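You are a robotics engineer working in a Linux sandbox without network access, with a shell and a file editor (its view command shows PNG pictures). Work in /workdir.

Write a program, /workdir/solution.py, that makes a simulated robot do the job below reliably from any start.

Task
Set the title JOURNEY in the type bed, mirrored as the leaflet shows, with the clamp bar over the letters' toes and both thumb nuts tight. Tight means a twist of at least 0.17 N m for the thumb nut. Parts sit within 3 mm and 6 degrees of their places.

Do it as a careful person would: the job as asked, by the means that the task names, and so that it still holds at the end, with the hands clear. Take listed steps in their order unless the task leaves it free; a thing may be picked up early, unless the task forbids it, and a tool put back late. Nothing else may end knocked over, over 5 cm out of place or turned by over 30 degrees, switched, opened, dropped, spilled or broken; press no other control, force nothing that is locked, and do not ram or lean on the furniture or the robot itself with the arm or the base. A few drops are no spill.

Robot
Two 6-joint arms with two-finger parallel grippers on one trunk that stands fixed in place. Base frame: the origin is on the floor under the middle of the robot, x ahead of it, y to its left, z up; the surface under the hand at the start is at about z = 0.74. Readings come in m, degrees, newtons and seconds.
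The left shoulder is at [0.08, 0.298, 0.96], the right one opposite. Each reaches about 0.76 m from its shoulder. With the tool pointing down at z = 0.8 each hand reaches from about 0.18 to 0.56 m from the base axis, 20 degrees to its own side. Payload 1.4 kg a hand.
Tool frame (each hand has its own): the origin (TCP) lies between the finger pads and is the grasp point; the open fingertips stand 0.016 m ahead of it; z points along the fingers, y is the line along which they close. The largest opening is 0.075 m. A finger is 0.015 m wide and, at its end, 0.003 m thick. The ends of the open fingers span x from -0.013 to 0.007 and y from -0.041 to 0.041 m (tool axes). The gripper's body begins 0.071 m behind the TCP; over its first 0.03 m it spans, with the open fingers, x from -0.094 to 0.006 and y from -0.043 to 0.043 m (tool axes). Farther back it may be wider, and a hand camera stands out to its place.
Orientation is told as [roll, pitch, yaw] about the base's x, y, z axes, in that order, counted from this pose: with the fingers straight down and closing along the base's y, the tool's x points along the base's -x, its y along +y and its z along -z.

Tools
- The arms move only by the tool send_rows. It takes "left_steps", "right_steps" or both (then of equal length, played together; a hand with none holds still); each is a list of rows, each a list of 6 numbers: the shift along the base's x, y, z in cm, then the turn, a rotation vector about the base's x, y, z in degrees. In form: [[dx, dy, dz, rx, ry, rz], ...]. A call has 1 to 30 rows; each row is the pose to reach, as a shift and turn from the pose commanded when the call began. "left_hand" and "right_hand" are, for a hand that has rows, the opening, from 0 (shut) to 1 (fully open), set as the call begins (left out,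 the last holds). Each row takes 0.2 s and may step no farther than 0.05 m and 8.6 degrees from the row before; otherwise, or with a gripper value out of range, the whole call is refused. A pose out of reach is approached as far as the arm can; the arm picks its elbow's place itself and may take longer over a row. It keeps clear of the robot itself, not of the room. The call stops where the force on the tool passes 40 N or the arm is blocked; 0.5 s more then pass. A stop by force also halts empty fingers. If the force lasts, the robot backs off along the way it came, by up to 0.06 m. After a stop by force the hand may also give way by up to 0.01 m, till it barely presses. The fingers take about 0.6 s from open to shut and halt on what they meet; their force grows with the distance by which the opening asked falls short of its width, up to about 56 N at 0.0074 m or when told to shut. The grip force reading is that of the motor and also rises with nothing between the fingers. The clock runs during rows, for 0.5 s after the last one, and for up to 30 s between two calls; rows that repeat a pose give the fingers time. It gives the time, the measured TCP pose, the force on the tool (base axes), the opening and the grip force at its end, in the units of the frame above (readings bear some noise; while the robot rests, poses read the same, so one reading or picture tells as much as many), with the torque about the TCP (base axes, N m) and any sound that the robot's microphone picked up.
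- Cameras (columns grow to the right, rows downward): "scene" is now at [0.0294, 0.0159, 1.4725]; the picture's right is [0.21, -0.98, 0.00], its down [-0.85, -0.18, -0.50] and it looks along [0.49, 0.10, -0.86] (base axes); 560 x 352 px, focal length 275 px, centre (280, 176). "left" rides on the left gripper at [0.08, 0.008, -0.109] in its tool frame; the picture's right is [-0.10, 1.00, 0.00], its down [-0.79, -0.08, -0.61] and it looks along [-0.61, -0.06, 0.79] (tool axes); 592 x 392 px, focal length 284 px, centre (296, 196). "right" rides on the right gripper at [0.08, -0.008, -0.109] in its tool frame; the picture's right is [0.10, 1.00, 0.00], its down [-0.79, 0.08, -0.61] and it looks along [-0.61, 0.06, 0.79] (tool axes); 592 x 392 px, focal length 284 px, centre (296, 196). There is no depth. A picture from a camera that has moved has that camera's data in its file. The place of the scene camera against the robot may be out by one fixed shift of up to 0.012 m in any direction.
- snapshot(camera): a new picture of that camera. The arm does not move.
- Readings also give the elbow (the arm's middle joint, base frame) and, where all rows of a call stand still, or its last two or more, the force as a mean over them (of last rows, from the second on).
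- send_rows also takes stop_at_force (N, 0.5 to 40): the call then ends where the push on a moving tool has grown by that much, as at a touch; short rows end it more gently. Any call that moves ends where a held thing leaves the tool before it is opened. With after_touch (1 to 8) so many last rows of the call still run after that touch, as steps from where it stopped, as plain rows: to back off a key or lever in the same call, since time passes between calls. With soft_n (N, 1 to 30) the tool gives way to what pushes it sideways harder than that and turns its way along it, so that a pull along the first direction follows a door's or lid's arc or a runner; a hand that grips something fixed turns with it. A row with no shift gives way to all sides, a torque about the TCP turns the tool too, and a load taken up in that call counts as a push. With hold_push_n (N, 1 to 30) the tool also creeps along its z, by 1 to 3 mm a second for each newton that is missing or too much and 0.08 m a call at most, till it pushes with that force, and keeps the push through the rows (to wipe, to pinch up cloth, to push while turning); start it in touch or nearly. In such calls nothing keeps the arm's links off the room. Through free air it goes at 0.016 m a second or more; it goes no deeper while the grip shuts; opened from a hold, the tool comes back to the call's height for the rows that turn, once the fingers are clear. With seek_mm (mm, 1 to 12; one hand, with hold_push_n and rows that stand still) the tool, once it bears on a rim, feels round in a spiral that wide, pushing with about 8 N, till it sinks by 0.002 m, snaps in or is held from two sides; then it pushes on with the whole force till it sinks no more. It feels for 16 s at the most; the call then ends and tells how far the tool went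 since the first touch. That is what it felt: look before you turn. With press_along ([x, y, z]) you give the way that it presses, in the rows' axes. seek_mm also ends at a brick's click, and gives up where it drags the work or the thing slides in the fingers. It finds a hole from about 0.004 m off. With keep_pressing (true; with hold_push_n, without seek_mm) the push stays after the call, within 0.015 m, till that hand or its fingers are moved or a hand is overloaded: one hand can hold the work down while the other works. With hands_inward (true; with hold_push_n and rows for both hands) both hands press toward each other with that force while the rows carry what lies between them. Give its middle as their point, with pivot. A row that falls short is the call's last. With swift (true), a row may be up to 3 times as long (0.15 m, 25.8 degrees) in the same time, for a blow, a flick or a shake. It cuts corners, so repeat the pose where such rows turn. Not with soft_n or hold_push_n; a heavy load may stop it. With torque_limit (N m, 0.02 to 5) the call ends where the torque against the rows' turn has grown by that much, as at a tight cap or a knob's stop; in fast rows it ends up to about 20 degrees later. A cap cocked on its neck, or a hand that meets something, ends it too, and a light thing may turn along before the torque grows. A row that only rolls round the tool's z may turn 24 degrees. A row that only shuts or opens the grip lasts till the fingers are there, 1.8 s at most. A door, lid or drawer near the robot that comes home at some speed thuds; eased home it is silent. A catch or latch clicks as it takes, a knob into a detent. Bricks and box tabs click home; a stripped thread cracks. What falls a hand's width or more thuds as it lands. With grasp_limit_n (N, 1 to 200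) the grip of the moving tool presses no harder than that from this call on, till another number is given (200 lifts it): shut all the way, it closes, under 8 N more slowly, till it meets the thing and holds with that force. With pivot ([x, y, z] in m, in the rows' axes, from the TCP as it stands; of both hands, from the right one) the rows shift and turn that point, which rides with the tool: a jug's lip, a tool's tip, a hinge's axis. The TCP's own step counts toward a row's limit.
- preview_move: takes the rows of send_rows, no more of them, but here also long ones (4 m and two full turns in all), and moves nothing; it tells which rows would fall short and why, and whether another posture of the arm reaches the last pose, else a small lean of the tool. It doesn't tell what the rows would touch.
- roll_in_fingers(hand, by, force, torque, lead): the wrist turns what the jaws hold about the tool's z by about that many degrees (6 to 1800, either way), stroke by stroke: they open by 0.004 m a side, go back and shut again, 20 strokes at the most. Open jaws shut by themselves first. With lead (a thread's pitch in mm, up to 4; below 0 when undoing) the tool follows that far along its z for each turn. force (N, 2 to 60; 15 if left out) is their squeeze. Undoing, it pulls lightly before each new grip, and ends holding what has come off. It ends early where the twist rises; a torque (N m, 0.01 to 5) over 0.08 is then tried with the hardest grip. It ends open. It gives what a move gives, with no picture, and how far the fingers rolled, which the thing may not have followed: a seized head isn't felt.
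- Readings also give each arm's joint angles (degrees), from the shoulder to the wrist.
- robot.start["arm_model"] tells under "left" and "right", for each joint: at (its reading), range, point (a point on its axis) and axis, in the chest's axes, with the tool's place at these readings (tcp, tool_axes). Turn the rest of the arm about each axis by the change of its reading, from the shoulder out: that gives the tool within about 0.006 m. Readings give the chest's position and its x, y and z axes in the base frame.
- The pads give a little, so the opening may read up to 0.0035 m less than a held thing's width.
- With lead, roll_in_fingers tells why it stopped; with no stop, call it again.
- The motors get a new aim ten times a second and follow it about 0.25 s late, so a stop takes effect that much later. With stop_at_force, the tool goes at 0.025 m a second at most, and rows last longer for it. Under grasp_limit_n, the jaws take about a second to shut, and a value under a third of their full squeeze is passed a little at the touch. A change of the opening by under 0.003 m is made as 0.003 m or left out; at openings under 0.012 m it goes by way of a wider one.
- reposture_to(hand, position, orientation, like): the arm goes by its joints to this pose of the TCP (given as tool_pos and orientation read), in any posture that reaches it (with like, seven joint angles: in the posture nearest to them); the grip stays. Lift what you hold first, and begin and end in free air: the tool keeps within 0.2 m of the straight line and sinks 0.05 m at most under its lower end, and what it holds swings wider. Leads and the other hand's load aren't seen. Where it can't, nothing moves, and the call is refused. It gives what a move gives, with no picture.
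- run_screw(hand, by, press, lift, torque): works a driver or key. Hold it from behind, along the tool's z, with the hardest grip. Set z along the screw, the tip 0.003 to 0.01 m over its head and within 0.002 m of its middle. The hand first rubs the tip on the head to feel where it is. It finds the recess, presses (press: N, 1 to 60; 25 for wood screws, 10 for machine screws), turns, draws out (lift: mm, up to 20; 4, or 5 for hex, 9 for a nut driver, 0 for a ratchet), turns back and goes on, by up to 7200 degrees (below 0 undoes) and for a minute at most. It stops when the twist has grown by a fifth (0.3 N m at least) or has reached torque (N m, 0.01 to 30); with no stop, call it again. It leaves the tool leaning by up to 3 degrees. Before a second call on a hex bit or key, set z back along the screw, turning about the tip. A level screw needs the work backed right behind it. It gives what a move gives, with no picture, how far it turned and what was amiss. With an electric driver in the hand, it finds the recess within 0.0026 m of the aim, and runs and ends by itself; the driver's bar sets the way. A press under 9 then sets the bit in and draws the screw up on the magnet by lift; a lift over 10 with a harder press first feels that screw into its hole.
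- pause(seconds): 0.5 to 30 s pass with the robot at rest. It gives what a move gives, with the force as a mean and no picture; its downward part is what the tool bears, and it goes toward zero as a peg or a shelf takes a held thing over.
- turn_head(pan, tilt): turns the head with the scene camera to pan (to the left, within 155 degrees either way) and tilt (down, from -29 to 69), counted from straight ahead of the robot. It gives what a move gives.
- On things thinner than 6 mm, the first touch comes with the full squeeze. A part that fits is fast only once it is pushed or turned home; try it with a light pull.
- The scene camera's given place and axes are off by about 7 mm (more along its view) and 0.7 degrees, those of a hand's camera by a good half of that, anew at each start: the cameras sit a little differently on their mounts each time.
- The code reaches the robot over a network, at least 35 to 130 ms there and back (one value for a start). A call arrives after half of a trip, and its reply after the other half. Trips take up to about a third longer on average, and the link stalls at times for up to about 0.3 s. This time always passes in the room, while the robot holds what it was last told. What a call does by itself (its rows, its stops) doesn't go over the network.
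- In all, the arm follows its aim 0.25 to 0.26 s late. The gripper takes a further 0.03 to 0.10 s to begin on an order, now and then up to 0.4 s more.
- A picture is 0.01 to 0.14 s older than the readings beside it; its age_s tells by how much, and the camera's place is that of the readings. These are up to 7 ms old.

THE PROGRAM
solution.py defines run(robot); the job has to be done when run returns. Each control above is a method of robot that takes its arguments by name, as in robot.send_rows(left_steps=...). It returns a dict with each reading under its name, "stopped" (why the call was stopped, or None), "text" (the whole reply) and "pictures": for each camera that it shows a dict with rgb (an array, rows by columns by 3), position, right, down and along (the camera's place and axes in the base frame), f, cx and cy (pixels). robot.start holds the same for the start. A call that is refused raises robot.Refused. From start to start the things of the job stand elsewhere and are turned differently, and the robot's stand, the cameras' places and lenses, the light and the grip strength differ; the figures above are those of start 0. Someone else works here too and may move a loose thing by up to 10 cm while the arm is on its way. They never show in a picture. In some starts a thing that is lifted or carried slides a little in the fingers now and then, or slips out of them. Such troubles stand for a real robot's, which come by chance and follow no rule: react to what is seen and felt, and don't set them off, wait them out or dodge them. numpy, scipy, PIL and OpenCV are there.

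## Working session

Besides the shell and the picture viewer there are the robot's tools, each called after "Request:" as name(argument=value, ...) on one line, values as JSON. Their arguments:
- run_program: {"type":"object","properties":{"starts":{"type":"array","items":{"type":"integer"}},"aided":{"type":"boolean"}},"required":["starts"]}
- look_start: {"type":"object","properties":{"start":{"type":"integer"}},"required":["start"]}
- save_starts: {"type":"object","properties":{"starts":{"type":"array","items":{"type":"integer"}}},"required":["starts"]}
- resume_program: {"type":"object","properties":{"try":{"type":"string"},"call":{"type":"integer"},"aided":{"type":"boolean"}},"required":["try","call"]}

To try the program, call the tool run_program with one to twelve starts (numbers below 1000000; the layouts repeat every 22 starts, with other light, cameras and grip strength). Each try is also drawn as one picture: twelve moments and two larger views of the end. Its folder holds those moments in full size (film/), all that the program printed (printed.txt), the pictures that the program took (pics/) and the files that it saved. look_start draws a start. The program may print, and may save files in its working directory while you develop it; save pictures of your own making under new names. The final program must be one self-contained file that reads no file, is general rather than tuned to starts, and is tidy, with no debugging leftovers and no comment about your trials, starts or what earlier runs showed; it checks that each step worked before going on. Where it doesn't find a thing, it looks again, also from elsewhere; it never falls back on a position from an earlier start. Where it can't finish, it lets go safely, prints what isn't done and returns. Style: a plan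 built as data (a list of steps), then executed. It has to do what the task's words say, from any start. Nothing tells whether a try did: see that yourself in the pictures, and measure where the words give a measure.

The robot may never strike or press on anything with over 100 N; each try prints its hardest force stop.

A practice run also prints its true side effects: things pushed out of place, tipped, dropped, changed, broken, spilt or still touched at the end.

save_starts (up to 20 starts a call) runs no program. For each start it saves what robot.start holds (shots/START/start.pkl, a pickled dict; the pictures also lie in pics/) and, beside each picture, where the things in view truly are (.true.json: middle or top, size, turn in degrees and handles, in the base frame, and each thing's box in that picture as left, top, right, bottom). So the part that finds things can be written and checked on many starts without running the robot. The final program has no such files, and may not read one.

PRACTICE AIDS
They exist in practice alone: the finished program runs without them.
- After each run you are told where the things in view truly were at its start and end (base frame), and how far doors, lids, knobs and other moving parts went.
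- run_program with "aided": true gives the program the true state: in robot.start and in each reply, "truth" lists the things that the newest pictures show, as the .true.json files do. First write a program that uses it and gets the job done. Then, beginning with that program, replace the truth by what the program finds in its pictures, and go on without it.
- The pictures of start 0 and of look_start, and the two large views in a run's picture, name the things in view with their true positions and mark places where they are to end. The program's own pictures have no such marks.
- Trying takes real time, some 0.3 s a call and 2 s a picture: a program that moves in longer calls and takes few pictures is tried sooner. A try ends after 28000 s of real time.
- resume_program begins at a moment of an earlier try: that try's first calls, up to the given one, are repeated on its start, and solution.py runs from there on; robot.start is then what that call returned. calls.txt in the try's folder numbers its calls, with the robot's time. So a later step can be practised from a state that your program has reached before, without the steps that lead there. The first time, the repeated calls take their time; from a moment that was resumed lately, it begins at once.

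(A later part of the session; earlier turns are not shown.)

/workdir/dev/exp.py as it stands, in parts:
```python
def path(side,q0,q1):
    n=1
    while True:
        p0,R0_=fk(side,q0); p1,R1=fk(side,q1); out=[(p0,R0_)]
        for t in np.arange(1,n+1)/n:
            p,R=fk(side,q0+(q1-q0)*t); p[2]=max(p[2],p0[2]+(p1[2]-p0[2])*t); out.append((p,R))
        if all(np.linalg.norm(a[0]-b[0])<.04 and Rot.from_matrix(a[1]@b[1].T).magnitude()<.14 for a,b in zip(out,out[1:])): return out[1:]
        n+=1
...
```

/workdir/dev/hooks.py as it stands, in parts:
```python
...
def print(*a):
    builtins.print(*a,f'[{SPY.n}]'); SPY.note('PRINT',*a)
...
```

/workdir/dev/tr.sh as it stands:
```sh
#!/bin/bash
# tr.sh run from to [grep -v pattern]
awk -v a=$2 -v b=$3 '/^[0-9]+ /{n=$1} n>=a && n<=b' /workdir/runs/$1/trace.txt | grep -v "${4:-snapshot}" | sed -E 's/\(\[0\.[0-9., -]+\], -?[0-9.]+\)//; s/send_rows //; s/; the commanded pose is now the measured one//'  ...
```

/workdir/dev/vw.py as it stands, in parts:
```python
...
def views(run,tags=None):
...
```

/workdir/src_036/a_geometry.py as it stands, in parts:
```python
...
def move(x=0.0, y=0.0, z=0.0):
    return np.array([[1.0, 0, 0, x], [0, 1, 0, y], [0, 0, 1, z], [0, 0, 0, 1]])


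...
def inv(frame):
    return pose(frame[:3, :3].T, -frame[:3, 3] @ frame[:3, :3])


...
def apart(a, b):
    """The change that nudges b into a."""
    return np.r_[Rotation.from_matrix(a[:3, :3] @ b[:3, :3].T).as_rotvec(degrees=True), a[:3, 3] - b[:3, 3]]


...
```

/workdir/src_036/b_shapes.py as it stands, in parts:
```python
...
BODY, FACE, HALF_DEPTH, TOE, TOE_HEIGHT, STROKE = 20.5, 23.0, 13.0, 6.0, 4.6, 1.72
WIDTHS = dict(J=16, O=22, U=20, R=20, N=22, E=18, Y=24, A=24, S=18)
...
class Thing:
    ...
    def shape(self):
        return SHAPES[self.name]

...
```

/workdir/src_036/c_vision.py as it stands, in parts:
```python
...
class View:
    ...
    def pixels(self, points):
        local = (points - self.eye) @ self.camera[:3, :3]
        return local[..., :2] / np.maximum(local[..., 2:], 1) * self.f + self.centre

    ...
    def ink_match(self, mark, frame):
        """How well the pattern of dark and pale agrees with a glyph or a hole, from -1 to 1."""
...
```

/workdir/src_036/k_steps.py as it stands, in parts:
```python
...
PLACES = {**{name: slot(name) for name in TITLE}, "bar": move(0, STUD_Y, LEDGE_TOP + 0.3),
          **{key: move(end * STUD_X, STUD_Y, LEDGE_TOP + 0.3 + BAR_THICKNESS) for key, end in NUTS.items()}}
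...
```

```bash
cd /workdir; grep -n "STEP\|PRINT\|# part\|# bed" runs/036_start102/trace.txt | grep -v "load in bed" | sed -n '/STEP 11/,$p' | sed -E 's/\(\[0.*//' | awk '/STEP 14/{c++} c<1' | cut -c1-100 | sed -E 's/^[0-9]+: +# //' | grep -v "^bed" | head -150 | paste -sd'|' | fold -w 4000
```

```text
STEP 11 check the row|part J [-2.0, -0.1, -1.4, 1.7, 0.3, 1.1] 0.75|part O [0.1, -0.9, -1.1, 1.6, 0.4, 0.9] 0.67|part U [-4.5, -0.9, -0.8, 0.9, 0.4, 1.3] 0.61|part R [-0.9, 1.1, -0.9, 0.6, 0.7, 2.8] 0.75|part Y [-2.2, 2.3, 0.8, -0.3, 0.4, 1.2] 0.79|part E [-1.4, 1.1, -0.6, -1.3, -0.0, 0.6] 0.73|part N [-1.7, 0.8, 0.1, 0.3, -0.3, -0.9] 0.81|part U [-3.8, -0.8, -0.0, 0.9, 0.3, 1.2] 0.65|STEP 12 lay the clamp bar|part bar [-1.4, -0.0, 0.0, 0.6, -0.3, 0.8] 0.85|STEP 13 check the row under the bar|part J [-1.5, 0.1, -2.1, 2.0, 0.2, 0.4] 0.73|part O [0.9, -1.1, -1.3, 1.3, 0.8, 1.5] 0.69|part U [-0.5, -3.6, 0.8, 1.0, 0.4, 1.4] 0.57|part R [-0.4, -0.9, -2.2, 0.8, 0.2, 1.2] 0.64|part Y [-1.7, 1.7, 0.8, -0.7, 0.3, 0.6] 0.76|part E [1.1, 1.4, -0.5, 0.4, 0.1, 1.0] 0.65|part N [-0.2, 1.7, -0.2, 0.1, -0.4, -1.5] 0.79|part bar [-1.7, 0.1, -0.0, 0.8, -0.2, 1.6] 0.82|part U [-0.2, -2.9, 1.7, 0.7, 0.7, 2.3] 0.62|part U [-0.8, -1.0, -0.5, 1.0, 0.5, 1.5] 0.61|PRINT Trying to check the row under the bar: not in place: U.|STEP 3 have the bed in order|part J [-1.7, 0.3, -0.6, 2.3, 0.0, 0.1] 0.75|part O [0.6, -0.6, -0.7, 1.3, 1.0, 1.9] 0.65|part R [1.0, 2.2, -0.2, 0.7, 0.4, 1.8] 0.68|part Y [-2.1, 1.7, 0.4, -0.6, 0.3, 0.7] 0.74|part E [-0.7, -4.8, 0.0, -1.3, -0.0, 0.4] 0.75|part N [0.3, 0.7, 0.0, 0.3, -0.3, -1.2] 0.78|part bar [-1.9, 0.1, -0.0, 0.8, -0.2, 1.7] 0.79|STEP 6 set the U|part U [0.3, 2.1, 0.6, 8.1, 0.6, 1.9] 0.88|part U [-0.4, 2.0, 0.2, 6.5, 2.2, 2.9] 0.8|part U [-0.0, 1.3, -0.1, 6.5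, 2.3, 3.2] 0.78|PRINT Trying to set the U: not in place: U.|STEP 3 have the bed in order|part J [-2.1, 0.8, -0.9, 1.8, 0.2, 0.7] 0.75|part O [-0.6, 1.6, -3.8, 6.1, 0.9, -0.3] 0.44|part R [-3.1, -1.1, -0.4, -1.5, -0.6, 0.5] 0.75|part Y [-2.6, 1.6, 0.3, -0.2, 0.7, 1.8] 0.76|part E [0.4, 0.1, 1.4, -1.3, -0.0, 0.3] 0.63|part N [-2.7, -3.1, 0.3, -1.4, 0.2, 0.4] 0.67|part O [-0.5, 3.1, -3.3, 6.3, 0.7, -0.7] 0.45|part O [-0.1, 2.3, -3.6, 6.2, 0.6, -0.8] 0.44|PRINT Trying to have the bed in order: not in place: O.|STEP 3 have the bed in order|part J [0.0, 0.7, 0.7, 2.2, -0.4, 0.1] 0.73|part R [-2.1, -0.8, -0.6, -1.4, -0.6, 0.7] 0.7|part Y [-2.6, 1.5, 0.5, -0.3, 0.6, 1.5] 0.77|part E [-0.2, 0.2, 1.1, -1.5, -0.4, -0.6] 0.64|part N [-2.0, 0.5, -0.3, -1.3, 0.2, 0.8] 0.7|STEP 5 set the O|part O [-0.0, 1.3, 0.3, 2.3, 0.3, 2.4] 0.9|STEP 6 set the U|part U [0.1, 1.8, 1.9, 1.5, -0.1, 2.3] 0.84|STEP 11 check the row|part J [-2.6, 0.3, -1.1, 1.9, 0.2, 0.6] 0.77|part R [-2.2, -0.5, -0.2, -1.7, -1.1, -0.2] 0.77|part Y [-2.3, 2.4, 0.7, -0.1, 0.6, 1.5] 0.8|part E [1.8, -0.3, 0.7, -1.6, -0.2, -0.3] 0.55|part N [-1.7, -2.6, -0.2, -1.5, -0.3, -0.3] 0.67|part O [-3.0, 1.4, -0.6, 1.4, 0.6, 0.9] 0.72|part U [-2.2, 1.5, 0.3, 0.0, 0.8, 2.5] 0.73|part E [1.1, 1.3, -1.2, -1.7, -0.5, -0.7] 0.59|part E [1.2, -0.5, 3.3, -0.4, -0.1, 0.4] 0.54|PRINT Trying to check the row: not in place: E.|STEP 3 have the bed in order|part J [-2.3, -0.9, -1.7, 1.6, 0.3, 1.2] 0.77|part R [-3.3, -1.1, 0.0, -1.5, -1.4, -1.2] 0.76|part Y [-2.1, 0.6, 0.1, -0.2, 0.6, 1.7] 0.72|part N [-1.7, -3.3, 0.1, -1.5, -0.4, -0.5] 0.64|part O [-1.9, 0.5, -0.1, 1.5, 0.5, 0.9] 0.71|part U [-2.7, 2.0, -0.2, 0.3, 0.6, 2.0] 0.74|STEP 9 set the E|part E [-0.1, 1.0, 0.9, 0.1, 0.3, 1.3] 0.88|STEP 11 check the row|part J [-2.6, 0.3, -0.7, 1.9, 0.2,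 0.9] 0.77|part R [-1.9, 0.9, 0.1, 0.7, -0.2, 0.7] 0.74|part Y [-2.6, 2.3, 0.4, -0.5, 0.0, 1.1] 0.79|part N [-2.7, 0.8, 0.0, 0.7, 0.3, -1.7] 0.44|part O [-0.7, -2.8, -1.3, 1.5, 0.5, 0.6] 0.66|part U [-4.2, -0.6, -0.9, 1.3, 0.2, 0.7] 0.63|part E [-1.2, -0.6, -0.4, -0.9, 0.6, 1.2] 0.69|part N [0.7, 0.4, 0.6, 1.2, -0.1, -1.6] 0.43|part N [-0.7, 0.8, 0.4, 0.8, -0.2, -2.4] 0.47|PRINT Trying to check the row: not in place: N.|STEP 3 have the bed in order|part J [-2.3, 0.4, -0.7, 2.0, 0.2, 0.9] 0.74|part R [-1.3, 1.2, 0.0, 0.9, -0.1, 1.2] 0.73|part Y [-2.6, 0.9, -0.2, -0.5, -0.1, 1.1] 0.77|part O [-0.5, -1.6, -1.9, 1.6, 0.7, 1.0] 0.68|part U [-3.8, -2.4, 0.2, 1.5, 0.1, 0.7] 0.65|part E [0.3, -1.5, 0.1, 
-0.9, 0.7, 1.5] 0.71|STEP 10 set the N|part N [-0.5, -1.8, -0.2, -0.1, 0.4, 0.8] 0.9|STEP 11 check the row|part J [-3.2, -0.7, -1.1, 1.7, 0.4, 1.3] 0.77|part R [-1.9, -1.2, -0.2, 1.3, 0.5, 1.1] 0.75|part Y [-2.4, 1.0, -0.0, -0.0, 0.2, 2.1] 0.77|part O [-2.0, -0.0, -0.2, 1.6, 0.6, 1.1] 0.71|part U [-4.1, -1.9, 0.4, 1.6, 0.3, 1.0] 0.66|part E [1.3, -0.6, -0.4, -1.3, -0.3, 0.0] 0.7|part N [-1.6, 1.2, 0.0, -0.2, -0.6, -0.9] 0.77|STEP 12 lay the clamp bar|part bar [-1.6, 0.3, -0.1, 0.5, -0.2, 2.0] 0.83|STEP 13 check the row under the bar|part J [-1.9, 0.3, -0.7, 2.4, 0.0, 0.2] 0.78|part R [1.1, 4.7, -0.1, 0.7, 1.0, 2.3] 0.7|part Y [-1.7, 2.1, 0.4, -0.5, -0.2, 0.7] 0.75|part O [0.1, -2.0, -1.2, 1.7, 0.6, 1.1] 0.66|part U [-2.8, 1.5, -0.8, 1.3, 0.4, 1.2] 0.62|part E [0.9, 1.1, 0.7, -1.2, -0.2, 0.4] 0.72|part N [-0.5, 1.1, -0.4, -0.2, -0.4, -1.1] 0.79|part bar [-1.6, 0.3, -0.1, 0.8, -0.2, 1.9] 0.82|part U [-0.9, -1.7, 0.6, 1.3, 0.4, 1.2] 0.62
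```

```bash
cd /workdir; cat src/c_vision.py; grep -n "PRINT" runs/036_start102/trace.txt; ls runs/036_start102/dbg_08[45]*.jpg runs/036_start102/dbg_05[23]*; cat dev/sheet.py dev/vw.py
```

```text
# ---------------------------------------------------------------- fitting models to a picture

def sample(image, pixels, how=cv2.INTER_LINEAR):
    pixels = np.asarray(pixels, np.float32)
    if pixels.size == 0:
        return np.zeros(pixels.shape[:-1] + image.shape[2:], image.dtype)
    values = cv2.remap(image, pixels.reshape(len(pixels), -1, 2), None, how)
    return values.reshape(pixels.shape[:-1] + image.shape[2:])


class View:
    """A picture, the pose of its camera, and a mask of the pixels that nothing known covers."""

    def __init__(self, picture, camera):
        self.picture, self.camera, self.eye = picture, camera, camera[:3, 3]
        self.f, self.centre = picture["f"], np.array([picture["cx"], picture["cy"]]) - 0.5
        self.colour = cv2.GaussianBlur(np.asarray(picture["rgb"], np.float32) + 25, (0, 0), 0.7)
        self.free = np.pad(np.ones(np.subtract(self.colour.shape[:2], 4), np.uint8), 2)
        self.screens = []

    def pixels(self, points):
        local = (points - self.eye) @ self.camera[:3, :3]
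        return local[..., :2] / np.maximum(local[..., 2:], 1) * self.f + self.centre

    def on_plane(self, pixel, height):
        ray = self.camera[:3, :3] @ np.r_[(pixel - self.centre) / self.f, 1]
        return self.eye + ray * (height - self.eye[2]) / min(ray[2], -1e-3)

    def shows(self, points):
        return sample(self.free, self.pixels(points), cv2.INTER_NEAREST) > 0

    def has(self, place, radius):
        """Whether all round a place is in view, near enough and from steeply enough above."""
        ring = place + radius * np.array([(1, 0, 0), (-1, 0, 0), (0, 1, 0), (0, -1, 0)])
        return self.shows(ring).all() and unit(self.eye - place)[2] > 0.55 and length(self.eye - place) < 340

    def cover(self, points, rim=2):
        hull = cv2.convexHull(np.clip(np.round(self.pixels(points)), -3000, 3000).astype(np.int32))
        cv2.fillConvexPoly(self.free, hull, 0)
        cv2.polylines(self.free, [hull], True, 0, 2 * rim)

    def without(self, things):
        """The same view with these things masked out."""
        other = View(self.picture, self.camera)
        other.free = self.free.copy()
        for thing in things:
            for part in np.split(thing.shape.corners, [8]) if thing.name == "bar" else [thing.shape.corners]:
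                other.cover(at(thing.pose, part))
        return other

    def behind(self, things):
        """The same view, in which models lose the edges that these things hide."""
        other = copy.copy(self)
        other.screens, other.edge_maps = things, self.edge_maps
        return other

    def warmth(self):
        """About 0 on the table and on ink, 0.5 on wood, 1 on brass."""
        return np.log(self.colour[..., 0] / self.colour[..., 2])

    def edge_maps(self):
        """For eight directions, how near each pixel lies to an edge that runs across that direction."""
        dx, dy = (cv2.Sobel(np.log(self.colour), -1, *order, scale=1 / 8) for order in ((1, 0), (0, 1)))
        xx, xy, yy = (dx * dx).sum(2), (dx * dy).sum(2), (dy * dy).sum(2)
        strength = (xx + yy) / (xx + yy + 0.06 ** 2) * cv2.erode(self.free, np.ones((3, 3)))
        maps = []
        for turn in np.arange(8) * np.pi / 8:
            c, s = math.cos(turn), math.sin(turn)
            share = (xx * c * c + 2 * xy * c * s + yy * s * s) / (xx + yy + 1e-9)
            near = cv2.blur(cv2.dilate((strength * share ** 6).astype(np.float32), np.ones((3, 3))), (5, 5))
            maps.append(np.where(self.free, near, 0.2))
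        return np.array(maps)

    def edges_of(self, shape, frame):
        points, tangents = shape.seen_from(at(inv(frame), self.eye))
        points, tangents = at(frame, points), tangents @ frame[:3, :3].T
        shown = ~np.any([thing.hides(points, self.eye) for thing in self.screens], 0)
        return (points[shown], tangents[shown]) if self.screens and shown.any() else (points, tangents)

    def probe(self, points, tangents, reach):
        """For model edge points: their normals in the picture, the way to the best edge there, and its weight."""
        pixels = self.pixels(points)
        along = unit(self.pixels(points + 0.1 * tangents) - pixels)
        normals = np.c_[-along[:, 1], along[:, 0]]
        steps = np.arange(-math.ceil(2.2 * reach) - 1, math.ceil(2.2 * reach) + 1.01, 0.5)
        rungs = pixels[:, None] + steps[None, :, None] * normals[:, None]
        profile = sum(sample(self.colour, rungs + k * along[:, None]) for k in (-1.3, 0, 1.3)) / 3
        slope = length(profile[:, 2:] - profile[:, :-2]) * sample(self.free, rungs[:, 1:-1], cv2.INTER_NEAREST)
        before, here, after = slope[:, :-2], slope[:, 1:-1], slope[:, 2:]
        peak = (here > before) & (here >= after) & (before > 0) & (after > 0)
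        offsets = steps[2:-2] + peak * 0.25 * (before - after) / np.minimum(before - 2 * here + after, -1e-6)
        contrast = (here / np.maximum(profile[:, 2:-2].mean(2), 1)) ** 2
        weights = peak * contrast / (contrast + 0.06 ** 2) * np.exp(-0.5 * (offsets / reach) ** 2)
        best = np.arange(len(points)), weights.argmax(1)
        return normals, offsets[best], weights[best]

    def fit(self, shape, frame, trust, reaches=(3, 2, 2, 1.5, 1, 1), expected=None):
        """Pulls a model onto the picture's edges; trust tells how firmly it is held near the expected pose."""
        expected = frame if expected is None else expected
        for reach in reaches:
            points, tangents = self.edges_of(shape, frame)
            shown = self.shows(points)
            if shown.sum() < 12:
                return Fit(frame, 0.0, 0.0, 0.0, trust)
            points = points[shown]
            normals, offsets, weights = self.probe(points, tangents[shown], reach)
            local = (points - self.eye) @ self.camera[:3, :3]
            pull = np.c_[normals, -(normals * local[:, :2]).sum(1) / local[:, 2]] * self.f / local[:, 2:]
            pull = pull @ self.camera[:3, :3].T
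            jacobian = np.c_[np.radians(np.cross(points - frame[:3, 3], pull)), pull]
            drift, misfit = trust @ apart(frame, expected), 0
            for _ in range(3):
                weighted = jacobian.T * (weights / (0.7 * reach) ** 2 / (1 + (misfit / (0.5 * reach)) ** 2))
                change = np.linalg.solve(weighted @ jacobian + trust, weighted @ offsets - drift)
                misfit = offsets - jacobian @ change
            frame = nudge(frame, change)
        hits = self.pixels(points) + offsets[:, None] * normals
        shares = 5 / np.exp(-spatial.distance.cdist(hits, hits, "sqeuclidean") / 8).sum(1)
        return Fit(frame, np.average(weights, weights=shares), (weights - 0.4) @ shares, shown.mean(),
                   weighted @ jacobian)

    def scan(self, shape, frame, shifts, most=120):
        """The shift that lays a model best on the picture's edges: the shifted pose and a rough score."""
        points, tangents = self.edges_of(shape, frame)
        along = self.pixels(points + 0.1 * tangents) - self.pixels(points)
        bins = np.round(np.arctan2(along[:, 1], along[:, 0]) / np.pi * 8 + 4).astype(int) % 8
        rarity = np.bincount(bins, minlength=8)[bins] ** -0.5
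        chosen = np.searchsorted(np.cumsum(rarity) / rarity.sum(), (np.arange(most) + 0.5) / most)
        axes = self.camera[:3, :3]
        x, y, z = (((points[chosen] - self.eye) @ axes).T[:, None].astype(np.float32)
                   + (shifts @ axes).T[..., None].astype(np.float32))
        scale = np.float32(self.f) / np.maximum(z, 1)
        height, width = self.free.shape
        columns = np.clip(x * scale + np.float32(self.centre[0] + 0.5), 0, width - 1).astype(np.int32)
        rows = np.clip(y * scale + np.float32(self.centre[1] + 0.5), 0, height - 1).astype(np.int32)
        scores = self.edge_maps.take((bins[chosen] * height + rows) * width + columns).mean(1)
        return move(*shifts[scores.argmax()]) @ frame, scores.max()

    def search(self, shape, frames, shifts, trust, keep, reaches=(4, 3, 2, 2, 1.5, 1, 1)):
        """Scans every guess and fits the most promising ones; the best fit comes first."""
        rough = sorted((self.scan(shape, frame, shifts) for frame in frames), key=lambda pair: -pair[1])
        return ranked(self.fit(shape, frame, trust, reaches) for frame, _ in rough[:keep])

    def ink_match(self, mark, frame):
        """How well the pattern of dark and pale agrees with a glyph or a hole, from -1 to 1."""
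        points = at(frame, mark.grid)
        shown = self.shows(points)
        if shown.mean() < 0.6:
            return 0.0
        colour = sample(self.colour, self.pixels(points[shown]))
        return float(np.nan_to_num(np.corrcoef(mark.ink[shown], colour[:, 2] - 1.5 * colour[:, 0])[0, 1]))


class Fit(typing.NamedTuple):
    pose: np.ndarray
    score: float            # how well the model's edges lie on the picture's, from 0 to 1
    evidence: float         # pixels of edge explained, less those expected in vain; tells rival fits apart
    shown: float
    information: np.ndarray


def ranked(fits):
    return sorted(fits, key=lambda fit: -fit.evidence)

819:   # PRINT Trying to check the row under the bar: not in place: U.
953:   # PRINT Trying to set the U: not in place: U.
978:   # PRINT Trying to have the bed in order: not in place: O.
1187:   # PRINT Trying to check the row: not in place: E.
1349:   # PRINT Trying to check the row: not in place: N.
1864:   # PRINT Done.
runs/036_start102/dbg_0526.jpg
runs/036_start102/dbg_0528.jpg
runs/036_start102/dbg_0530.jpg
runs/036_start102/dbg_0532.jpg
runs/036_start102/dbg_0538.jpg
runs/036_start102/dbg_0849.jpg
runs/036_start102/dbg_0853.jpg
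runs/036_start102/dbg_0855.jpg
runs/036_start102/dbg_0857.jpg
import sys,cv2,numpy as np,glob
# sheet.py run n1 n2 ... [crop=x0,y0,x1,y1] [cols=3] [s=scale]
run=sys.argv[1]; o=dict(crop='292,130,892,580',cols='3',s='0.75'); ns=[]
for a in sys.argv[2:]:
    if '=' in a: k,v=a.split('='); o[k]=v
    else: ns.append(a)
x0,y0,x1,y1=map(int,o['crop'].split(',')); cols=int(o['cols']); ims=[]
for n in ns:
    im=cv2.imread(f'runs/{run}/dbg_{int(n):04d}.jpg')[y0:y1,x0:x1]
    im=cv2.resize(im,None,fx=float(o['s']),fy=float(o['s']),interpolation=cv2.INTER_AREA if float(o['s'])<1 else cv2.INTER_CUBIC); cv2.putText(im,n,(5,20),0,.7,(0,255,255),2); ims.append(im)
while len(ims)%cols: ims.append(ims[0]*0)
cv2.imwrite('/tmp/sheet.png',np.vstack([np.hstack(ims[i:i+cols]) for i in range(0,len(ims),cols)]))
import sys,pickle,glob,time; sys.path.insert(0,'/workdir/dev')
from sol import *
np.set_printoptions(suppress=True,linewidth=200)
def views(run,tags=None):
    f=open(f'/workdir/runs/{run}/views.pkl','rb')
    while True:
        try: d=pickle.load(f)
        except EOFError: return
        if tags and d['tag'] not in tags: continue
        d['pic']['rgb']=cv2.imdecode(d['pic']['rgb'],1); v=View(d['pic'],d['cam']); v.free=np.unpackbits(d['free']).reshape(v.free.shape)
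        d['things']=[Thing(*t) for t in d['things']]
        yield d,v
def r1(x): return np.round(x,1).tolist()
```

```bash
cd /workdir; python3 - <<'E'
import sys; sys.path.insert(0,'/workdir/dev')
from vw import *
out=[]
for d,v in views('036_start102',['bed']):
    if d['n'] in (528,532,853,857):
        bed=d['things'][0]; u=v.pixels(bed.middle).astype(int)
        x0=int(np.clip(u[0]-160,0,592-320)); y0=int(np.clip(u[1]-100,0,392-200))
        im=cv2.resize(d['pic']['rgb'][y0:y0+200,x0:x0+320],None,fx=2.2,fy=2.2,interpolation=cv2.INTER_CUBIC)[...,::-1].copy()
        cv2.putText(im,str(d['n']),(5,20),0,.7,(0,255,255),2); out.append(im)
cv2.imwrite('/tmp/sheet.png',np.vstack([np.hstack(out[:2]),np.hstack(out[2:4])]))
E
```

```text
(no output)
```

View /tmp/sheet.png

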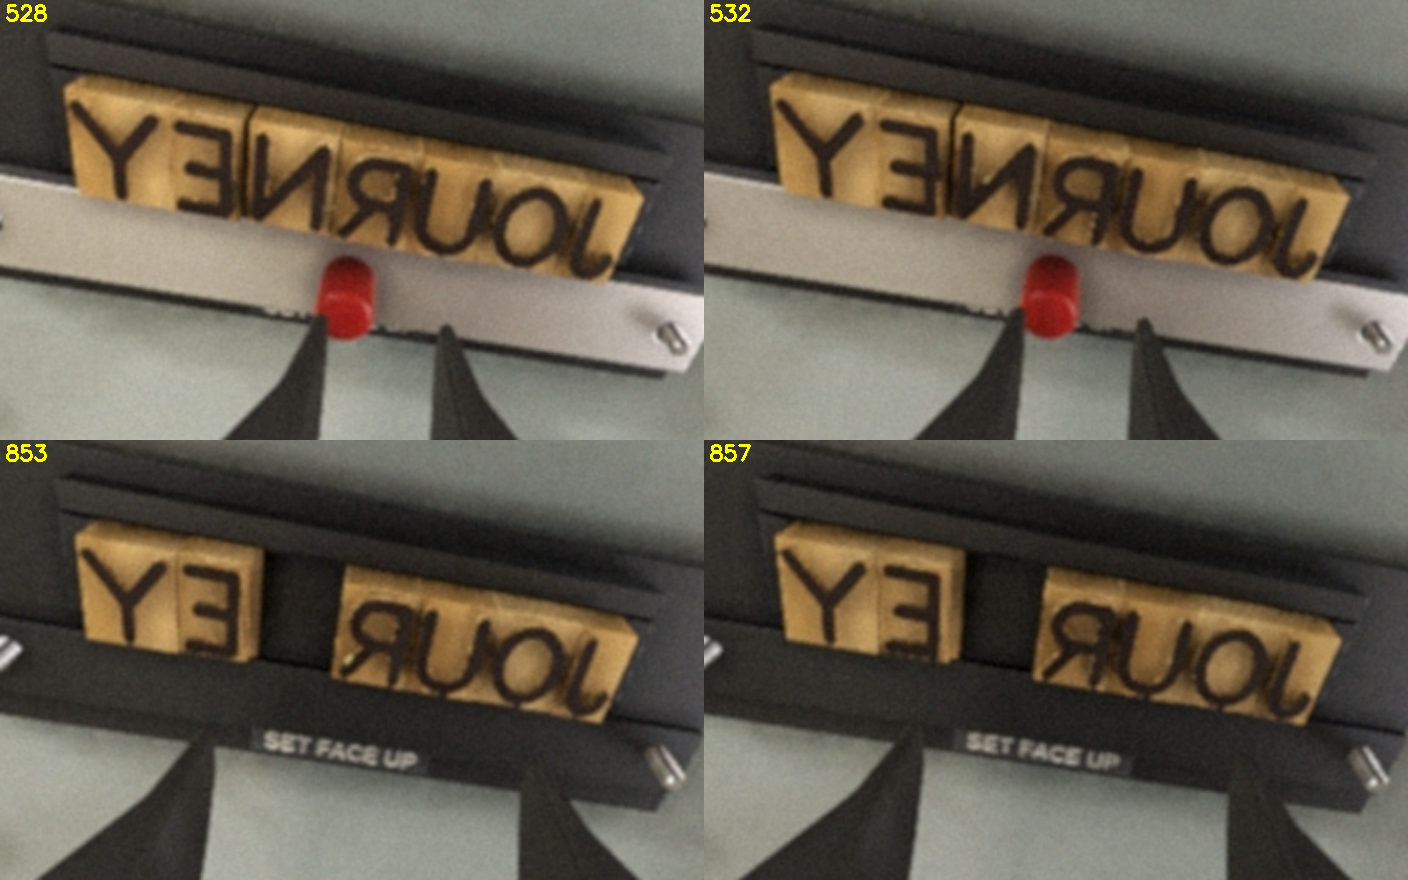

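```bash
cd /workdir; cat > /tmp/q.py <<'E'
import sys; sys.path.insert(0,'/workdir/dev')
from vw import *
import re
R=[]
for run in sorted(glob.glob('/workdir/runs/03[346]_*')):
    run=run.split('/')[-1]
    for d,v in views(run,['part']):
        t=d['things'][-1]
        if t.name in WIDTHS:
            bed=d['things'][0]
            loc=inv(bed.pose)@t.pose; miss=apart(loc@move(z=FACE),PLACES[t.name]@move(z=FACE))
            tr=[x for x in d['truth'] or [] if 'wood letter' in x['name']]
            R.append((run,d['n'],t.name,t.score,v.ink_match(t.shape.marks[0],t.pose),*miss))
pickle.dump(R,open('/tmp/R.pkl','wb'))
A=np.array([r[3:] for r in R]); print(len(A)); print('pct',np.percentile(A,[0,1,5,50,95,99,100],axis=0).round(2))
for r in R:
    if r[3]<0.63 or r[4]<0.55 or abs(r[5])>5 or abs(r[9])>2.4 or abs(r[10])>3.6: print(r[0],r[1],r[2],np.round(r[3:],2).tolist())
E
OMP_NUM_THREADS=1 python3 /tmp/q.py | head -90
```

```text
1420
pct [[  0.39  -0.09  -5.23  -5.67  -3.78 -11.63  -4.09  -2.96]
 [  0.6    0.58  -4.01  -3.34  -1.99 -10.49  -1.27  -2.51]
 [  0.68   0.68  -2.76  -1.99  -1.08  -5.55  -0.83  -1.54]
 [  0.83   0.83  -0.59   0.     0.18   0.     0.39   0.83]
 [  0.92   0.9    1.29   1.96   1.31   1.94   1.33   3.03]
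 [  0.94   0.92   2.26   2.8    1.88   4.78   1.82   3.82]
 [  0.95   0.94   5.5    4.85   3.32   8.93   2.53   4.36]]
033_start75 208 O [0.91, 0.87, 1.31, 0.74, 0.15, 1.03, 0.61, 4.07]
033_start75 368 Y [0.82, 0.47, 0.71, -0.7, 0.48, 0.18, 0.04, 1.32]
033_start75 422 E [0.9, 0.89, 1.09, 0.18, 0.03, 2.3, 0.5, 4.06]
033_start80 531 Y [0.82, 0.47, -0.11, 0.39, 2.24, 3.95, 0.77, 2.96]
033_start83 153 O [0.84, 0.81, -0.08, 1.2, 0.72, 1.65, 0.56, 3.78]
033_start83 350 E [0.92, 0.91, 0.1, -0.32, 0.63, 0.68, 0.46, 4.36]
033_start83 439 U [0.79, 0.85, 1.07, 0.65, -1.05, 0.11, 2.48, 2.9]
033_start83 727 U [0.78, 0.87, 0.5, 0.63, -0.63, -0.19, 2.48, 3.03]
033_start85 451 N [0.81, 0.77, 1.05, 0.6, -0.75, -0.4, 1.82, 3.77]
033_start86 1309 N [0.88, 0.86, 5.5, 0.84, -0.14, -0.33, -0.64, 0.26]
033_start87 467 E [0.61, 0.6, -0.23, 2.72, 2.08, 3.69, -0.88, 4.01]
033_start87 497 R [0.59, 0.75, 0.9, 0.87, 0.17, 0.19, 1.32, -0.54]
033_start87 789 R [0.61, 0.78, 1.3, -1.94, -0.15, 0.24, 1.23, -0.44]
033_start87 789 E [0.54, 0.65, -2.53, 3.58, 1.84, 0.21, -0.07, -0.51]
033_start87 791 R [0.63, 0.8, 1.39, -1.4, 0.05, 0.3, 1.24, -0.44]
033_start87 791 E [0.6, 0.67, -2.86, -3.75, 1.42, -1.68, -0.28, -0.76]
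034_start101 777 U [0.75, 0.8, -5.23, -1.54, 0.63, 0.06, 0.29, 1.35]
034_start93 228 U [0.91, 0.85, 1.43, 0.32, -0.5, -8.28, 1.58, 3.72]
034_start93 230 U [0.92, 0.87, 1.41, 0.42, -0.37, -8.2, 1.64, 3.83]
034_start93 626 U [0.91, 0.78, 0.46, 0.83, 0.71, -2.79, 2.53, 3.53]
034_start95 368 O [0.89, 0.84, 0.38, -0.83, 0.15, -8.72, -1.03, 3.75]
034_start95 370 O [0.87, 0.85, 0.28, -0.45, 0.46, -8.64, -0.92, 3.7]
034_start95 434 O [0.88, 0.84, 0.3, -1.3, -0.54, -10.54, -1.11, 4.09]
034_start95 436 O [0.88, 0.85, 0.36, -1.07, -0.34, -10.56, -0.98, 3.86]
034_start95 500 O [0.88, 0.85, 0.32, -1.45, -0.54, -10.72, -1.09, 3.98]
034_start95 502 O [0.88, 0.83, 0.29, -1.39, -0.25, -10.71, -1.0, 3.82]
034_start95 571 O [0.88, 0.83, 0.22, -0.7, -0.05, -8.4, -0.96, 3.91]
034_start95 573 O [0.87, 0.84, 0.45, -0.69, 0.28, -8.38, -0.94, 3.79]
034_start95 647 O [0.89, 0.84, 0.36, -1.67, -0.61, -10.82, -1.15, 4.01]
034_start95 649 O [0.89, 0.85, 0.32, -1.24, -0.24, -10.94, -0.99, 3.76]
034_start95 710 O [0.88, 0.85, 0.47, -0.48, 0.04, -9.14, -1.02, 3.69]
034_start95 712 O [0.87, 0.85, 0.35, -0.66, 0.19, -9.33, -1.0, 3.8]
034_start95 778 O [0.89, 0.86, 0.16, -0.5, 0.41, -8.54, -1.15, 3.87]
034_start95 780 O [0.88, 0.84, 0.49, -0.71, 0.37, -8.63, -1.17, 3.95]
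034_start97 278 O [0.88, 0.9, -0.41, -0.03, 0.44, -4.67, 1.7, 3.95]
034_start97 281 O [0.94, 0.92, 0.37, 0.18, 0.84, -4.03, 0.2, 3.72]
034_start97 284 O [0.89, 0.91, -0.54, -0.04, 0.4, -4.59, 1.75, 4.07]
034_start97 368 O [0.89, 0.84, 0.92, 0.72, 0.9, -0.01, 0.37, 3.75]
034_start97 992 O [0.71, 0.9, -1.83, -2.18, 1.02, 1.95, 1.37, 3.62]
036_start102 364 Y [0.89, 0.54, -0.11, 0.48, 2.49, 1.83, 0.14, 1.26]
036_start102 495 U [0.61, 0.75, -4.51, -0.86, -0.75, 0.89, 0.39, 1.33]
036_start102 528 U [0.57, 0.8, -0.47, -3.64, 0.82, 1.01, 0.44, 1.44]
036_start102 530 U [0.62, 0.79, -0.22, -2.94, 1.7, 0.68, 0.73, 2.27]
036_start102 532 U [0.61, 0.77, -0.81, -0.96, -0.5, 1.02, 0.48, 1.5]
036_start102 624 O [0.44, 0.02, -0.56, 1.63, -3.78, 6.11, 0.86, -0.34]
036_start102 626 O [0.45, 0.04, -0.49, 3.14, -3.26, 6.27, 0.73, -0.72]
036_start102 628 O [0.44, 0.04, -0.12, 2.27, -3.58, 6.16, 0.55, -0.75]
036_start102 753 E [0.55, 0.77, 1.76, -0.34, 0.74, -1.62, -0.25, -0.27]
036_start102 755 E [0.59, 0.77, 1.13, 1.26, -1.22, -1.72, -0.48, -0.71]
036_start102 757 E [0.54, 0.74, 1.15, -0.51, 3.32, -0.44, -0.06, 0.39]
036_start102 853 N [0.44, 0.18, -2.7, 0.81, 0.04, 0.68, 0.33, -1.72]
036_start102 853 U [0.63, 0.74, -4.2, -0.58, -0.89, 1.35, 0.18, 0.66]
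036_start102 855 N [0.43, 0.21, 0.69, 0.39, 0.56, 1.19, -0.11, -1.56]
036_start102 857 N [0.47, 0.16, -0.66, 0.78, 0.38, 0.83, -0.23, -2.41]
036_start102 938 U [0.62, 0.78, -2.79, 1.46, -0.83, 1.33, 0.41, 1.21]
036_start102 940 U [0.62, 0.78, -0.94, -1.69, 0.56, 1.35, 0.36, 1.16]
036_start102 1209 U [0.63, 0.78, -1.94, -0.39, 0.44, 1.07, 0.26, 1.15]
036_start103 345 R [0.85, 0.79, -0.6, 0.95, 0.56, 1.22, 0.11, 3.71]
036_start91 463 Y [0.49, -0.09, 1.46, -0.07, -0.91, -2.6, -4.09, -1.95]
036_start91 466 Y [0.39, -0.07, -2.06, 1.03, 0.91, -0.63, 1.28, 0.8]
036_start91 468 Y [0.4, -0.04, 0.14, 2.36, 0.9, -0.08, 0.12, 2.08]
036_start95 377 Y [0.79, 0.35, 1.02, 0.77, -0.74, -3.12, -1.23, -0.14]
```

```bash
cd /workdir; W=150 dev/tr.sh 036_start102 762 800 | grep "#" | cut -c1-170 | head -50; echo; W=150 dev/tr.sh 036_start91 460 470 | grep "#"; W=190 dev/tr.sh 036_start91 219 230
```

```text
   # bed True 0.71 [397.9, -119.6, 739.3] 85.06 0.21  
   # part J [-2.3, -0.9, -1.7, 1.6, 0.3, 1.2] 0.77
   # part R [-3.3, -1.1, 0.0, -1.5, -1.4, -1.2] 0.76
   # part Y [-2.1, 0.6, 0.1, -0.2, 0.6, 1.7] 0.72
   # part N [-1.7, -3.3, 0.1, -1.5, -0.4, -0.5] 0.64
   # part O [-1.9, 0.5, -0.1, 1.5, 0.5, 0.9] 0.71
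   # part U [-2.7, 2.0, -0.2, 0.3, 0.6, 2.0] 0.74
   # look E:0.84@[383, -160, 765]/0
   # plan E [382.9, -159.5, 764.6] w 26.0 tilt 30 grip [10.5, -0.0, 28.4] [-0.5, 0.0, -0.9] drop None
   # look E:0.91@[383, -160, 765]/0
   # reach miss [-0.1, -0.2, -0.1, 0.3, -0.6, -0.2] lag [0.2, 0.4, -0.1, 0.6, -1.0, -1.2]
   # reach miss [-0.1, 0.1, -0.2, -0.0, -0.3, 0.7] lag [0.3, 0.1, 0.3, 1.2, -0.9, -2.6]
   # load E 0.68 change [-0.1, 16.0, -0.2, 17.1, 0.2, -0.7] gap 25.2 z 790.4 [0.385, -0.136, 0.795]
   # reach miss [0.1, -0.2, 0.2, 0.8, 0.2, 0.8] lag [-0.4, 0.2, -0.1, -0.4, -1.9, -1.3]
   # STEP 9 set the E
   # plan E [332.0, 168.0, 751.5] w 26.0 tilt 30 grip [10.5, -0.0, 28.4] [-0.5, 0.0, -0.9] drop None
   # look N:0.98@[333, 173, 750]/1
   # look 

   # bed True 0.66 [350.1, -79.1, 740.2] -178.04 0.15  
   # part J [-1.8, -1.5, -0.1, 0.7, 0.6, 0.5] 0.82
   # part O [-1.9, 0.3, 0.4, 0.7, 0.8, 0.8] 0.77
   # part U [-1.4, 0.1, 0.3, -0.1, 0.9, 1.0] 0.84
   # part R [-1.0, 1.0, 0.2, -0.3, 1.3, 2.0] 0.89
   # part Y [1.5, -0.1, -0.9, -2.6, -4.1, -1.9] 0.49
   # part E [0.2, 0.1, -0.9, -1.3, 0.3, -0.6] 0.78
   # part N [-4.8, 0.2, 0.9, -0.3, -0.4, -2.5] 0.93
   # bed True 0.41 [351.2, -80.9, 739.5] -178.26 0.22  
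   # part Y [-2.1, 1.0, 0.9, -0.6, 1.3, 0.8] 0.39
   # bed True 0.66 [351.1, -80.5, 739.8] -178.25 0.23  
   # part Y [0.1, 2.4, 0.9, -0.1, 0.1, 2.1] 0.4
   # PRINT Trying to check the row: not in place: Y.
219 2r[0.08, 0.04, 0.02, -0.09, -0.06, -0.02] [0.339, -0.0881, 0.803] [0.4, -1.0, -0.4] 0.0252 
220 2r[0.06, -0.03, 0.17, 0.12, -0.07, 0.26] [0.339, -0.0881, 0.8057] [-1.2, 0.5, -0.5] 0.0252 
   # reach miss [0.0, 0.1, -0.1, -0.8, 0.5, 0.3] lag [-0.2, 0.0, 0.1, 1.5, -0.2, 1.7]
221 7r[0.0, 0.0, -1.77, 0.0, 0.0, 0.0] [0.3399, -0.089, 0.7918] [-0.5, -0.4, 0.3] 0.0252 
   # held [0.3, 0.1, -0.1, 17.6, 11.5, 23.0] lag [0.1, 0.2, 0.1, 0.6, 0.7, -2.1]
222 3r[0.0, 0.0, -0.8, 0.0, 0.0, 0.0] [0.3403, -0.0889, 0.7897] [-4.2, 3.6, 2.9] 0.0252 
   # held [0.3, 0.1, 0.0, 17.2, 11.4, 20.9] lag [0.1, 0.2, 0.0, 0.2, 0.6, -8.0]
223 1r[-0.02, -0.06, 0.75, -0.09, -0.2, -0.04] [0.3398, -0.0898, 0.7909] [2.6, -4.5, 0.9] 0.0252 
224 8r[0.03, -1.07, -1.1, 0.0, 0.0, 0.0] [0.3409, -0.0942, 0.7857] [-0.5, 1.7, 2.0] 0.0252 
   # held [-0.6, -0.2, -0.1, 16.9, 16.4, 16.7] lag [-0.9, -0.2, 0.1, -0.3, -5.4, -7.5]
225 1r[0.03, 0.54, 0.85, 0.92, 0.25, -0.1] [0.3414, -0.0916, 0.7858] [-3.5, 2.9, 0.0] 0.0252 
226 3r[-1.52, 0.88, -2.17, 4.92, 3.84, -0.0] [0.3293, -0.0809, 0.7729] [0.6, 0.1, 2.1] 0.0252 
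   # caught False
227 1r[0.09, 0.79, -0.18, 1.5, 0.46, 0.15] [0.34, -0.0932, 0.7864] [1.0, -1.2, 5.7] 0.0252 
228 8r[-1.55, 0.82, -3.28, 3.4, 2.62, -0.0] [0.3376, -0.0915, 0.7834] [2.0, 0.0, 15.5] 0.0253 
   # PRINT Trying to set the U: the left arm was held up (it fell short).
229 pause seconds=0.5 [0.2201, -0.5295, 0.95] [1.1, 0.8, -0.1] 0.0189 
230 5r[2.04, -1.47, 4.44, -5.16, -3.95, 0.86] [0.3391, -0.0928, 0.7848] [-1.5, 0.8, 1.8] 0.0253 
```

```bash
cd /workdir; grep -n "STEP\|PRINT\|plan\|# part [YEN]" runs/036_start91/trace.txt | sed -n 1,48p | cut -c1-150; W=150 dev/tr.sh 036_start91 72 100 | grep -v "reach miss" | head -50
```

```text
1:   # STEP 0 find the type bed
60:   # STEP 1 find the parts
92:   # STEP 2 draw the bed within reach
119:   # STEP 3 have the bed in order
120:   # STEP 4 set the J
123:   # plan J [496.9, 141.6, 758.8] w 26.0 tilt 0 grip [0.0, 0.0, 31.2] [0.0, 0.0, -1.0] drop None
183:   # STEP 5 set the O
184:   # plan O [271.4, 169.7, 753.3] w 26.0 tilt 0 grip [0.0, 0.0, 31.2] [0.0, 0.0, -1.0] drop None
235:   # STEP 6 set the U
236:   # plan U [606.2, 177.6, 755.5] w 20.0 tilt 30 grip [0.0, 11.5, 19.9] [-0.0, -0.8, -0.6] drop [296.0, 233.7, 744.6]
261:   # plan U [296.0, 228.0, 755.6] w 20.0 tilt 10 grip [0.0, 0.9, 22.6] [0.0, 0.2, -1.0] drop [293.9, 225.9, 740.0]
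287:   # plan U [296.0, 228.0, 751.5] w 26.0 tilt 0 grip [0.0, 0.0, 31.2] [0.0, 0.0, -1.0] drop None
330:   # PRINT Trying to set the U: the left arm was held up (it fell short).
344:   # STEP 3 have the bed in order
352:   # STEP 6 set the U
355:   # plan U [296.0, 228.0, 751.5] w 26.0 tilt 10 grip [3.6, -0.0, 30.9] [-0.2, 0.0, -1.0] drop None
418:   # STEP 7 set the R
419:   # plan letter 18 wide [506.9, 259.0, 750.1] w 26.0 tilt 40 grip [-12.2, 0.0, 24.4] [0.8, -0.0, -0.6] drop [300.1, 227.8, 742.2]
424:   # plan R [508.2, 258.9, 748.4] w 26.0 tilt 50 grip [-11.9, 0.0, 24.4] [0.6, -0.0, -0.8] drop [300.1, 227.8, 742.4]
449:   # plan R [296.0, 228.0, 752.6] w 26.0 tilt 10 grip [3.6, -0.0, 30.9] [-0.2, 0.0, -1.0] drop None
507:   # STEP 8 set the Y
508:   # plan Y [490.1, 66.1, 760.0] w 26.0 tilt 20 grip [7.2, -0.0, 30.0] [-0.3, 0.0, -0.9] drop None
567:   # part Y [-0.5, -0.6, -0.3, -0.2, -0.3, 1.2] 0.93
568:   # STEP 9 set the E
569:   # plan E [582.3, 133.4, 757.8] w 18.0 tilt 20 grip [-0.0, -7.9, 23.3] [0.0, 0.3, -0.9] drop [296.1, 227.9, 743.1]
596:   # plan E [296.0, 228.0, 756.5] w 26.0 tilt 20 grip [7.2, -0.0, 30.0] [-0.3, 0.0, -0.9] drop None
646:   # part E [0.1, -0.1, -2.5, 1.0, -0.0, 2.1] 0.89
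647:   # STEP 10 set the N
648:   # plan N [339.8, 167.0, 748.5] w 26.0 tilt 10 grip [3.6, -0.0, 30.9] [-0.2, 0.0, -1.0] drop None
701:   # part N [-0.1, -1.3, 0.7, 1.0, 0.0, 1.8] 0.93
702:   # STEP 11 check the row
713:   # part Y [1.5, -0.1, -0.9, -2.6, -4.1, -1.9] 0.49
714:   # part E [0.2, 0.1, -0.9, -1.3, 0.3, -0.6] 0.78
715:   # part N [-4.8, 0.2, 0.9, -0.3, -0.4, -2.5] 0.93
720:   # part Y [-2.1, 1.0, 0.9, -0.6, 1.3, 0.8] 0.39
724:   # part Y [0.1, 2.4, 0.9, -0.1, 0.1, 2.1] 0.4
725:   # PRINT Trying to check the row: not in place: Y.
730:   # STEP 3 have the bed in order
739:   # part E [0.7, -2.1, -0.6, -1.4, 0.3, -1.0] 0.81
740:   # part N [-4.3, 1.2, 1.2, -0.4, -0.5, -2.7] 0.92
744:   # plan letter 22 wide [410.5, -92.9, 775.7] w 20.5 tilt 43 grip [7.7, 9.2, 10.2] [-0.6, -0.8, 0.0] drop [343.5, 170.9, 755.3]
751:   # STEP 8 set the Y
759:   # plan letter 24 wide [411.9, -93.5, 767.9] w 20.5 tilt 24 grip [11.5, 9.6, 10.2] [-0.8, -0.6, 0.0] drop [343.5, 171.0, 752.0]
764:   # plan letter 22 wide [422.4, -90.7, 769.2] w 22.0 tilt 20 grip [-0.0, -16.9, 4.1] [0.0, 0.9, 0.3] drop [323.9, 159.9, 753.0]
780:   # plan letter 22 wide [411.7, -92.5, 772.8] w 20.5 tilt 20 grip [5.1, -14.1, 10.2] [-0.3, 0.9, -0.0] drop [332.0, 179.5, 753.0]
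785:   # plan letter 22 wide NONE
786:   # plan letter 22 wide NONE
787:   # plan letter 22 wide NONE
   # bed True 0.76 [392.8, -45.6, 738.9] -176.63 0.09  
73 6r[0.06, 0.11, -2.6, -0.18, 0.1, 0.2] [0.3421, -0.0746, 0.7931] [1.5, 1.5, 0.0] 0.019 
74 2r[-0.15, -0.1, -0.01, -0.05, 0.0, -0.07] [0.3404, -0.076, 0.7916] [-0.1, -0.2, 0.1] 0.019 
75 5r[-0.03, -0.0, -2.08, 0.13, -0.19, -0.09] [0.3401, -0.0759, 0.7728] [-0.4, -0.1, 0.1] 0.019 
76 2r[-0.0, -0.01, -0.14, -0.13, 0.14, 0.0] [0.3403, -0.0762, 0.7719] [0.6, 0.4, -0.3] 0.019 
77 3r[0.0, 0.0, 0.0, 0.0, 0.0, 0.0] grasp_limit_n=200 right_hand=0.0 [0.3395, -0.0766, 0.7714] [-0.9, -0.7, 1.0] 0.0078 
78 4r[-1.33, -0.89, 0.16, 0.0, 0.0, 0.0] [0.3376, -0.0779, 0.7716] [3.1, 2.4, 0.3] 0.0078 
79 4r[-1.33, -0.89, 0.14, -1.27, 1.79, -0.12] [0.3365, -0.0782, 0.7715] [3.0, 3.3, -1.7] 0.0078 
80 4r[-1.32, -0.91, 0.15, -1.62, 2.74, -0.06] [0.3366, -0.0787, 0.7716] [5.0, 4.3, -3.4] 0.0078 
81 4r[-1.34, -0.88, 0.17, -1.7, 2.82, 0.01] [0.3351, -0.0794, 0.7714] [5.6, 5.3, -4.2] 0.0078 
82 4r[-1.33, -0.89, 0.26, -1.79, 2.9, -0.07] [0.3322, -0.0818, 0.7715] [7.3, 5.4, -4.4] 0.0078 
83 4r[-1.34, -0.87, 0.32, -1.46, 2.75, 0.02] [0.3241, -0.0881, 0.7716] [8.7, 5.5, -3.8] 0.0078 
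84 4r[-1.38, -0.82, 0.34, -0.77, 1.41, -0.02] [0.3107, -0.0956, 0.7719] [7.3, 5.1, -3.1] 0.0078 
85 4r[-1.32, -0.9, 0.33, -0.17, 0.31, 0.4] [0.2949, -0.1062, 0.7725] [5.0, 3.9, -6.8] 0.008 
86 6r[6.24, 4.07, -1.74, 8.63, -14.17, -1.06] [0.2938, -0.1081, 0.772] [0.6, -1.8, 1.7] 0.0078 
87 3r[0.0, 0.0, 0.0, 0.0, 0.0, 0.0] right_hand=0.251 [0.2943, -0.1074, 0.7718] [0.7, -1.1, 1.4] 0.0189 
88 5r[-0.04, -0.11, 4.69, -0.1, -0.0, -0.5] [0.2926, -0.1088, 0.8154] [0.8, 0.2, -0.6] 0.0189 
89 15r[4.45, 1.36, 7.13, -0.2, -0.96, 90.94] [0.3386, -0.0949, 0.8872] [-2.0, -1.6, -1.0] 0.0189 
90 3r[0.42, 0.44, 0.59, -0.04, -0.11, 6.99] [0.3431, -0.0899, 0.8939] [-0.2, 0.6, -0.1] 0.0189 
   # bed True 0.6 [350.9, -80.1, 739.5] -178.04 0.17  
   # STEP 3 have the bed in order
   # STEP 4 set the J
92 15r[0.72, -30.69, 3.41, 0.22, 0.65, -87.89] [0.3513, -0.3964, 0.9278] [2.0, -0.5, 0.7] 0.0189 
93 11r[-13.03, -13.37, 2.15, 0.27, 0.28, -60.85] [0.2211, -0.5295, 0.9492] [0.1, 0.2, 0.1] 0.0189 
   # plan J [496.9, 141.6, 758.8] w 26.0 tilt 0 grip [0.0, 0.0, 31.2] [0.0, 0.0, -1.0] drop None
94 23r[27.87, -39.27, -12.88, 2.57, 0.65, 33.75] left_hand=0.493 [0.4992, 0.1387, 0.8243] [-1.8, -0.5, 0.5] 0.0371 
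   # look A:0.98@[432, 83, 761]/0 N:0.90@[337, 165, 752]/0 E:0.95@[582, 133, 758]/0 U:0.87@[606, 178, 756]/23 J:0.83@[495, 142, 758]/0 S:0.86@[495, 20
96 6r[-0.24, -0.04, -2.72, -0.38, -0.33, -0.95] [0.4984, 0.1369, 0.7976] [-0.2, 0.3, 0.5] 0.0371 
97 2r[-0.11, 0.1, -0.04, -0.05, 0.38, -0.36] [0.4956, 0.138, 0.7951] [0.9, 0.2, -0.3] 0.0371 
98 2r[0.09, 0.02, 0.14, -0.09, 0.03, -0.09] [0.4951, 0.1381, 0.7955] [-1.7, 1.3, -0.4] 0.0371 
99 2r[0.12, 0.01, 0.11, -0.17, -0.03, 0.04] [0.4962, 0.1381, 0.7968] [-1.1, 0.1, 0.1] 0.0371 
100 5r[0.08, 0.0, -2.18, -0.13, 0.04, 0.07] [0.4984, 0.1372, 0.7778] [-1.3, -0.1, 0.6] 0.0371 
```

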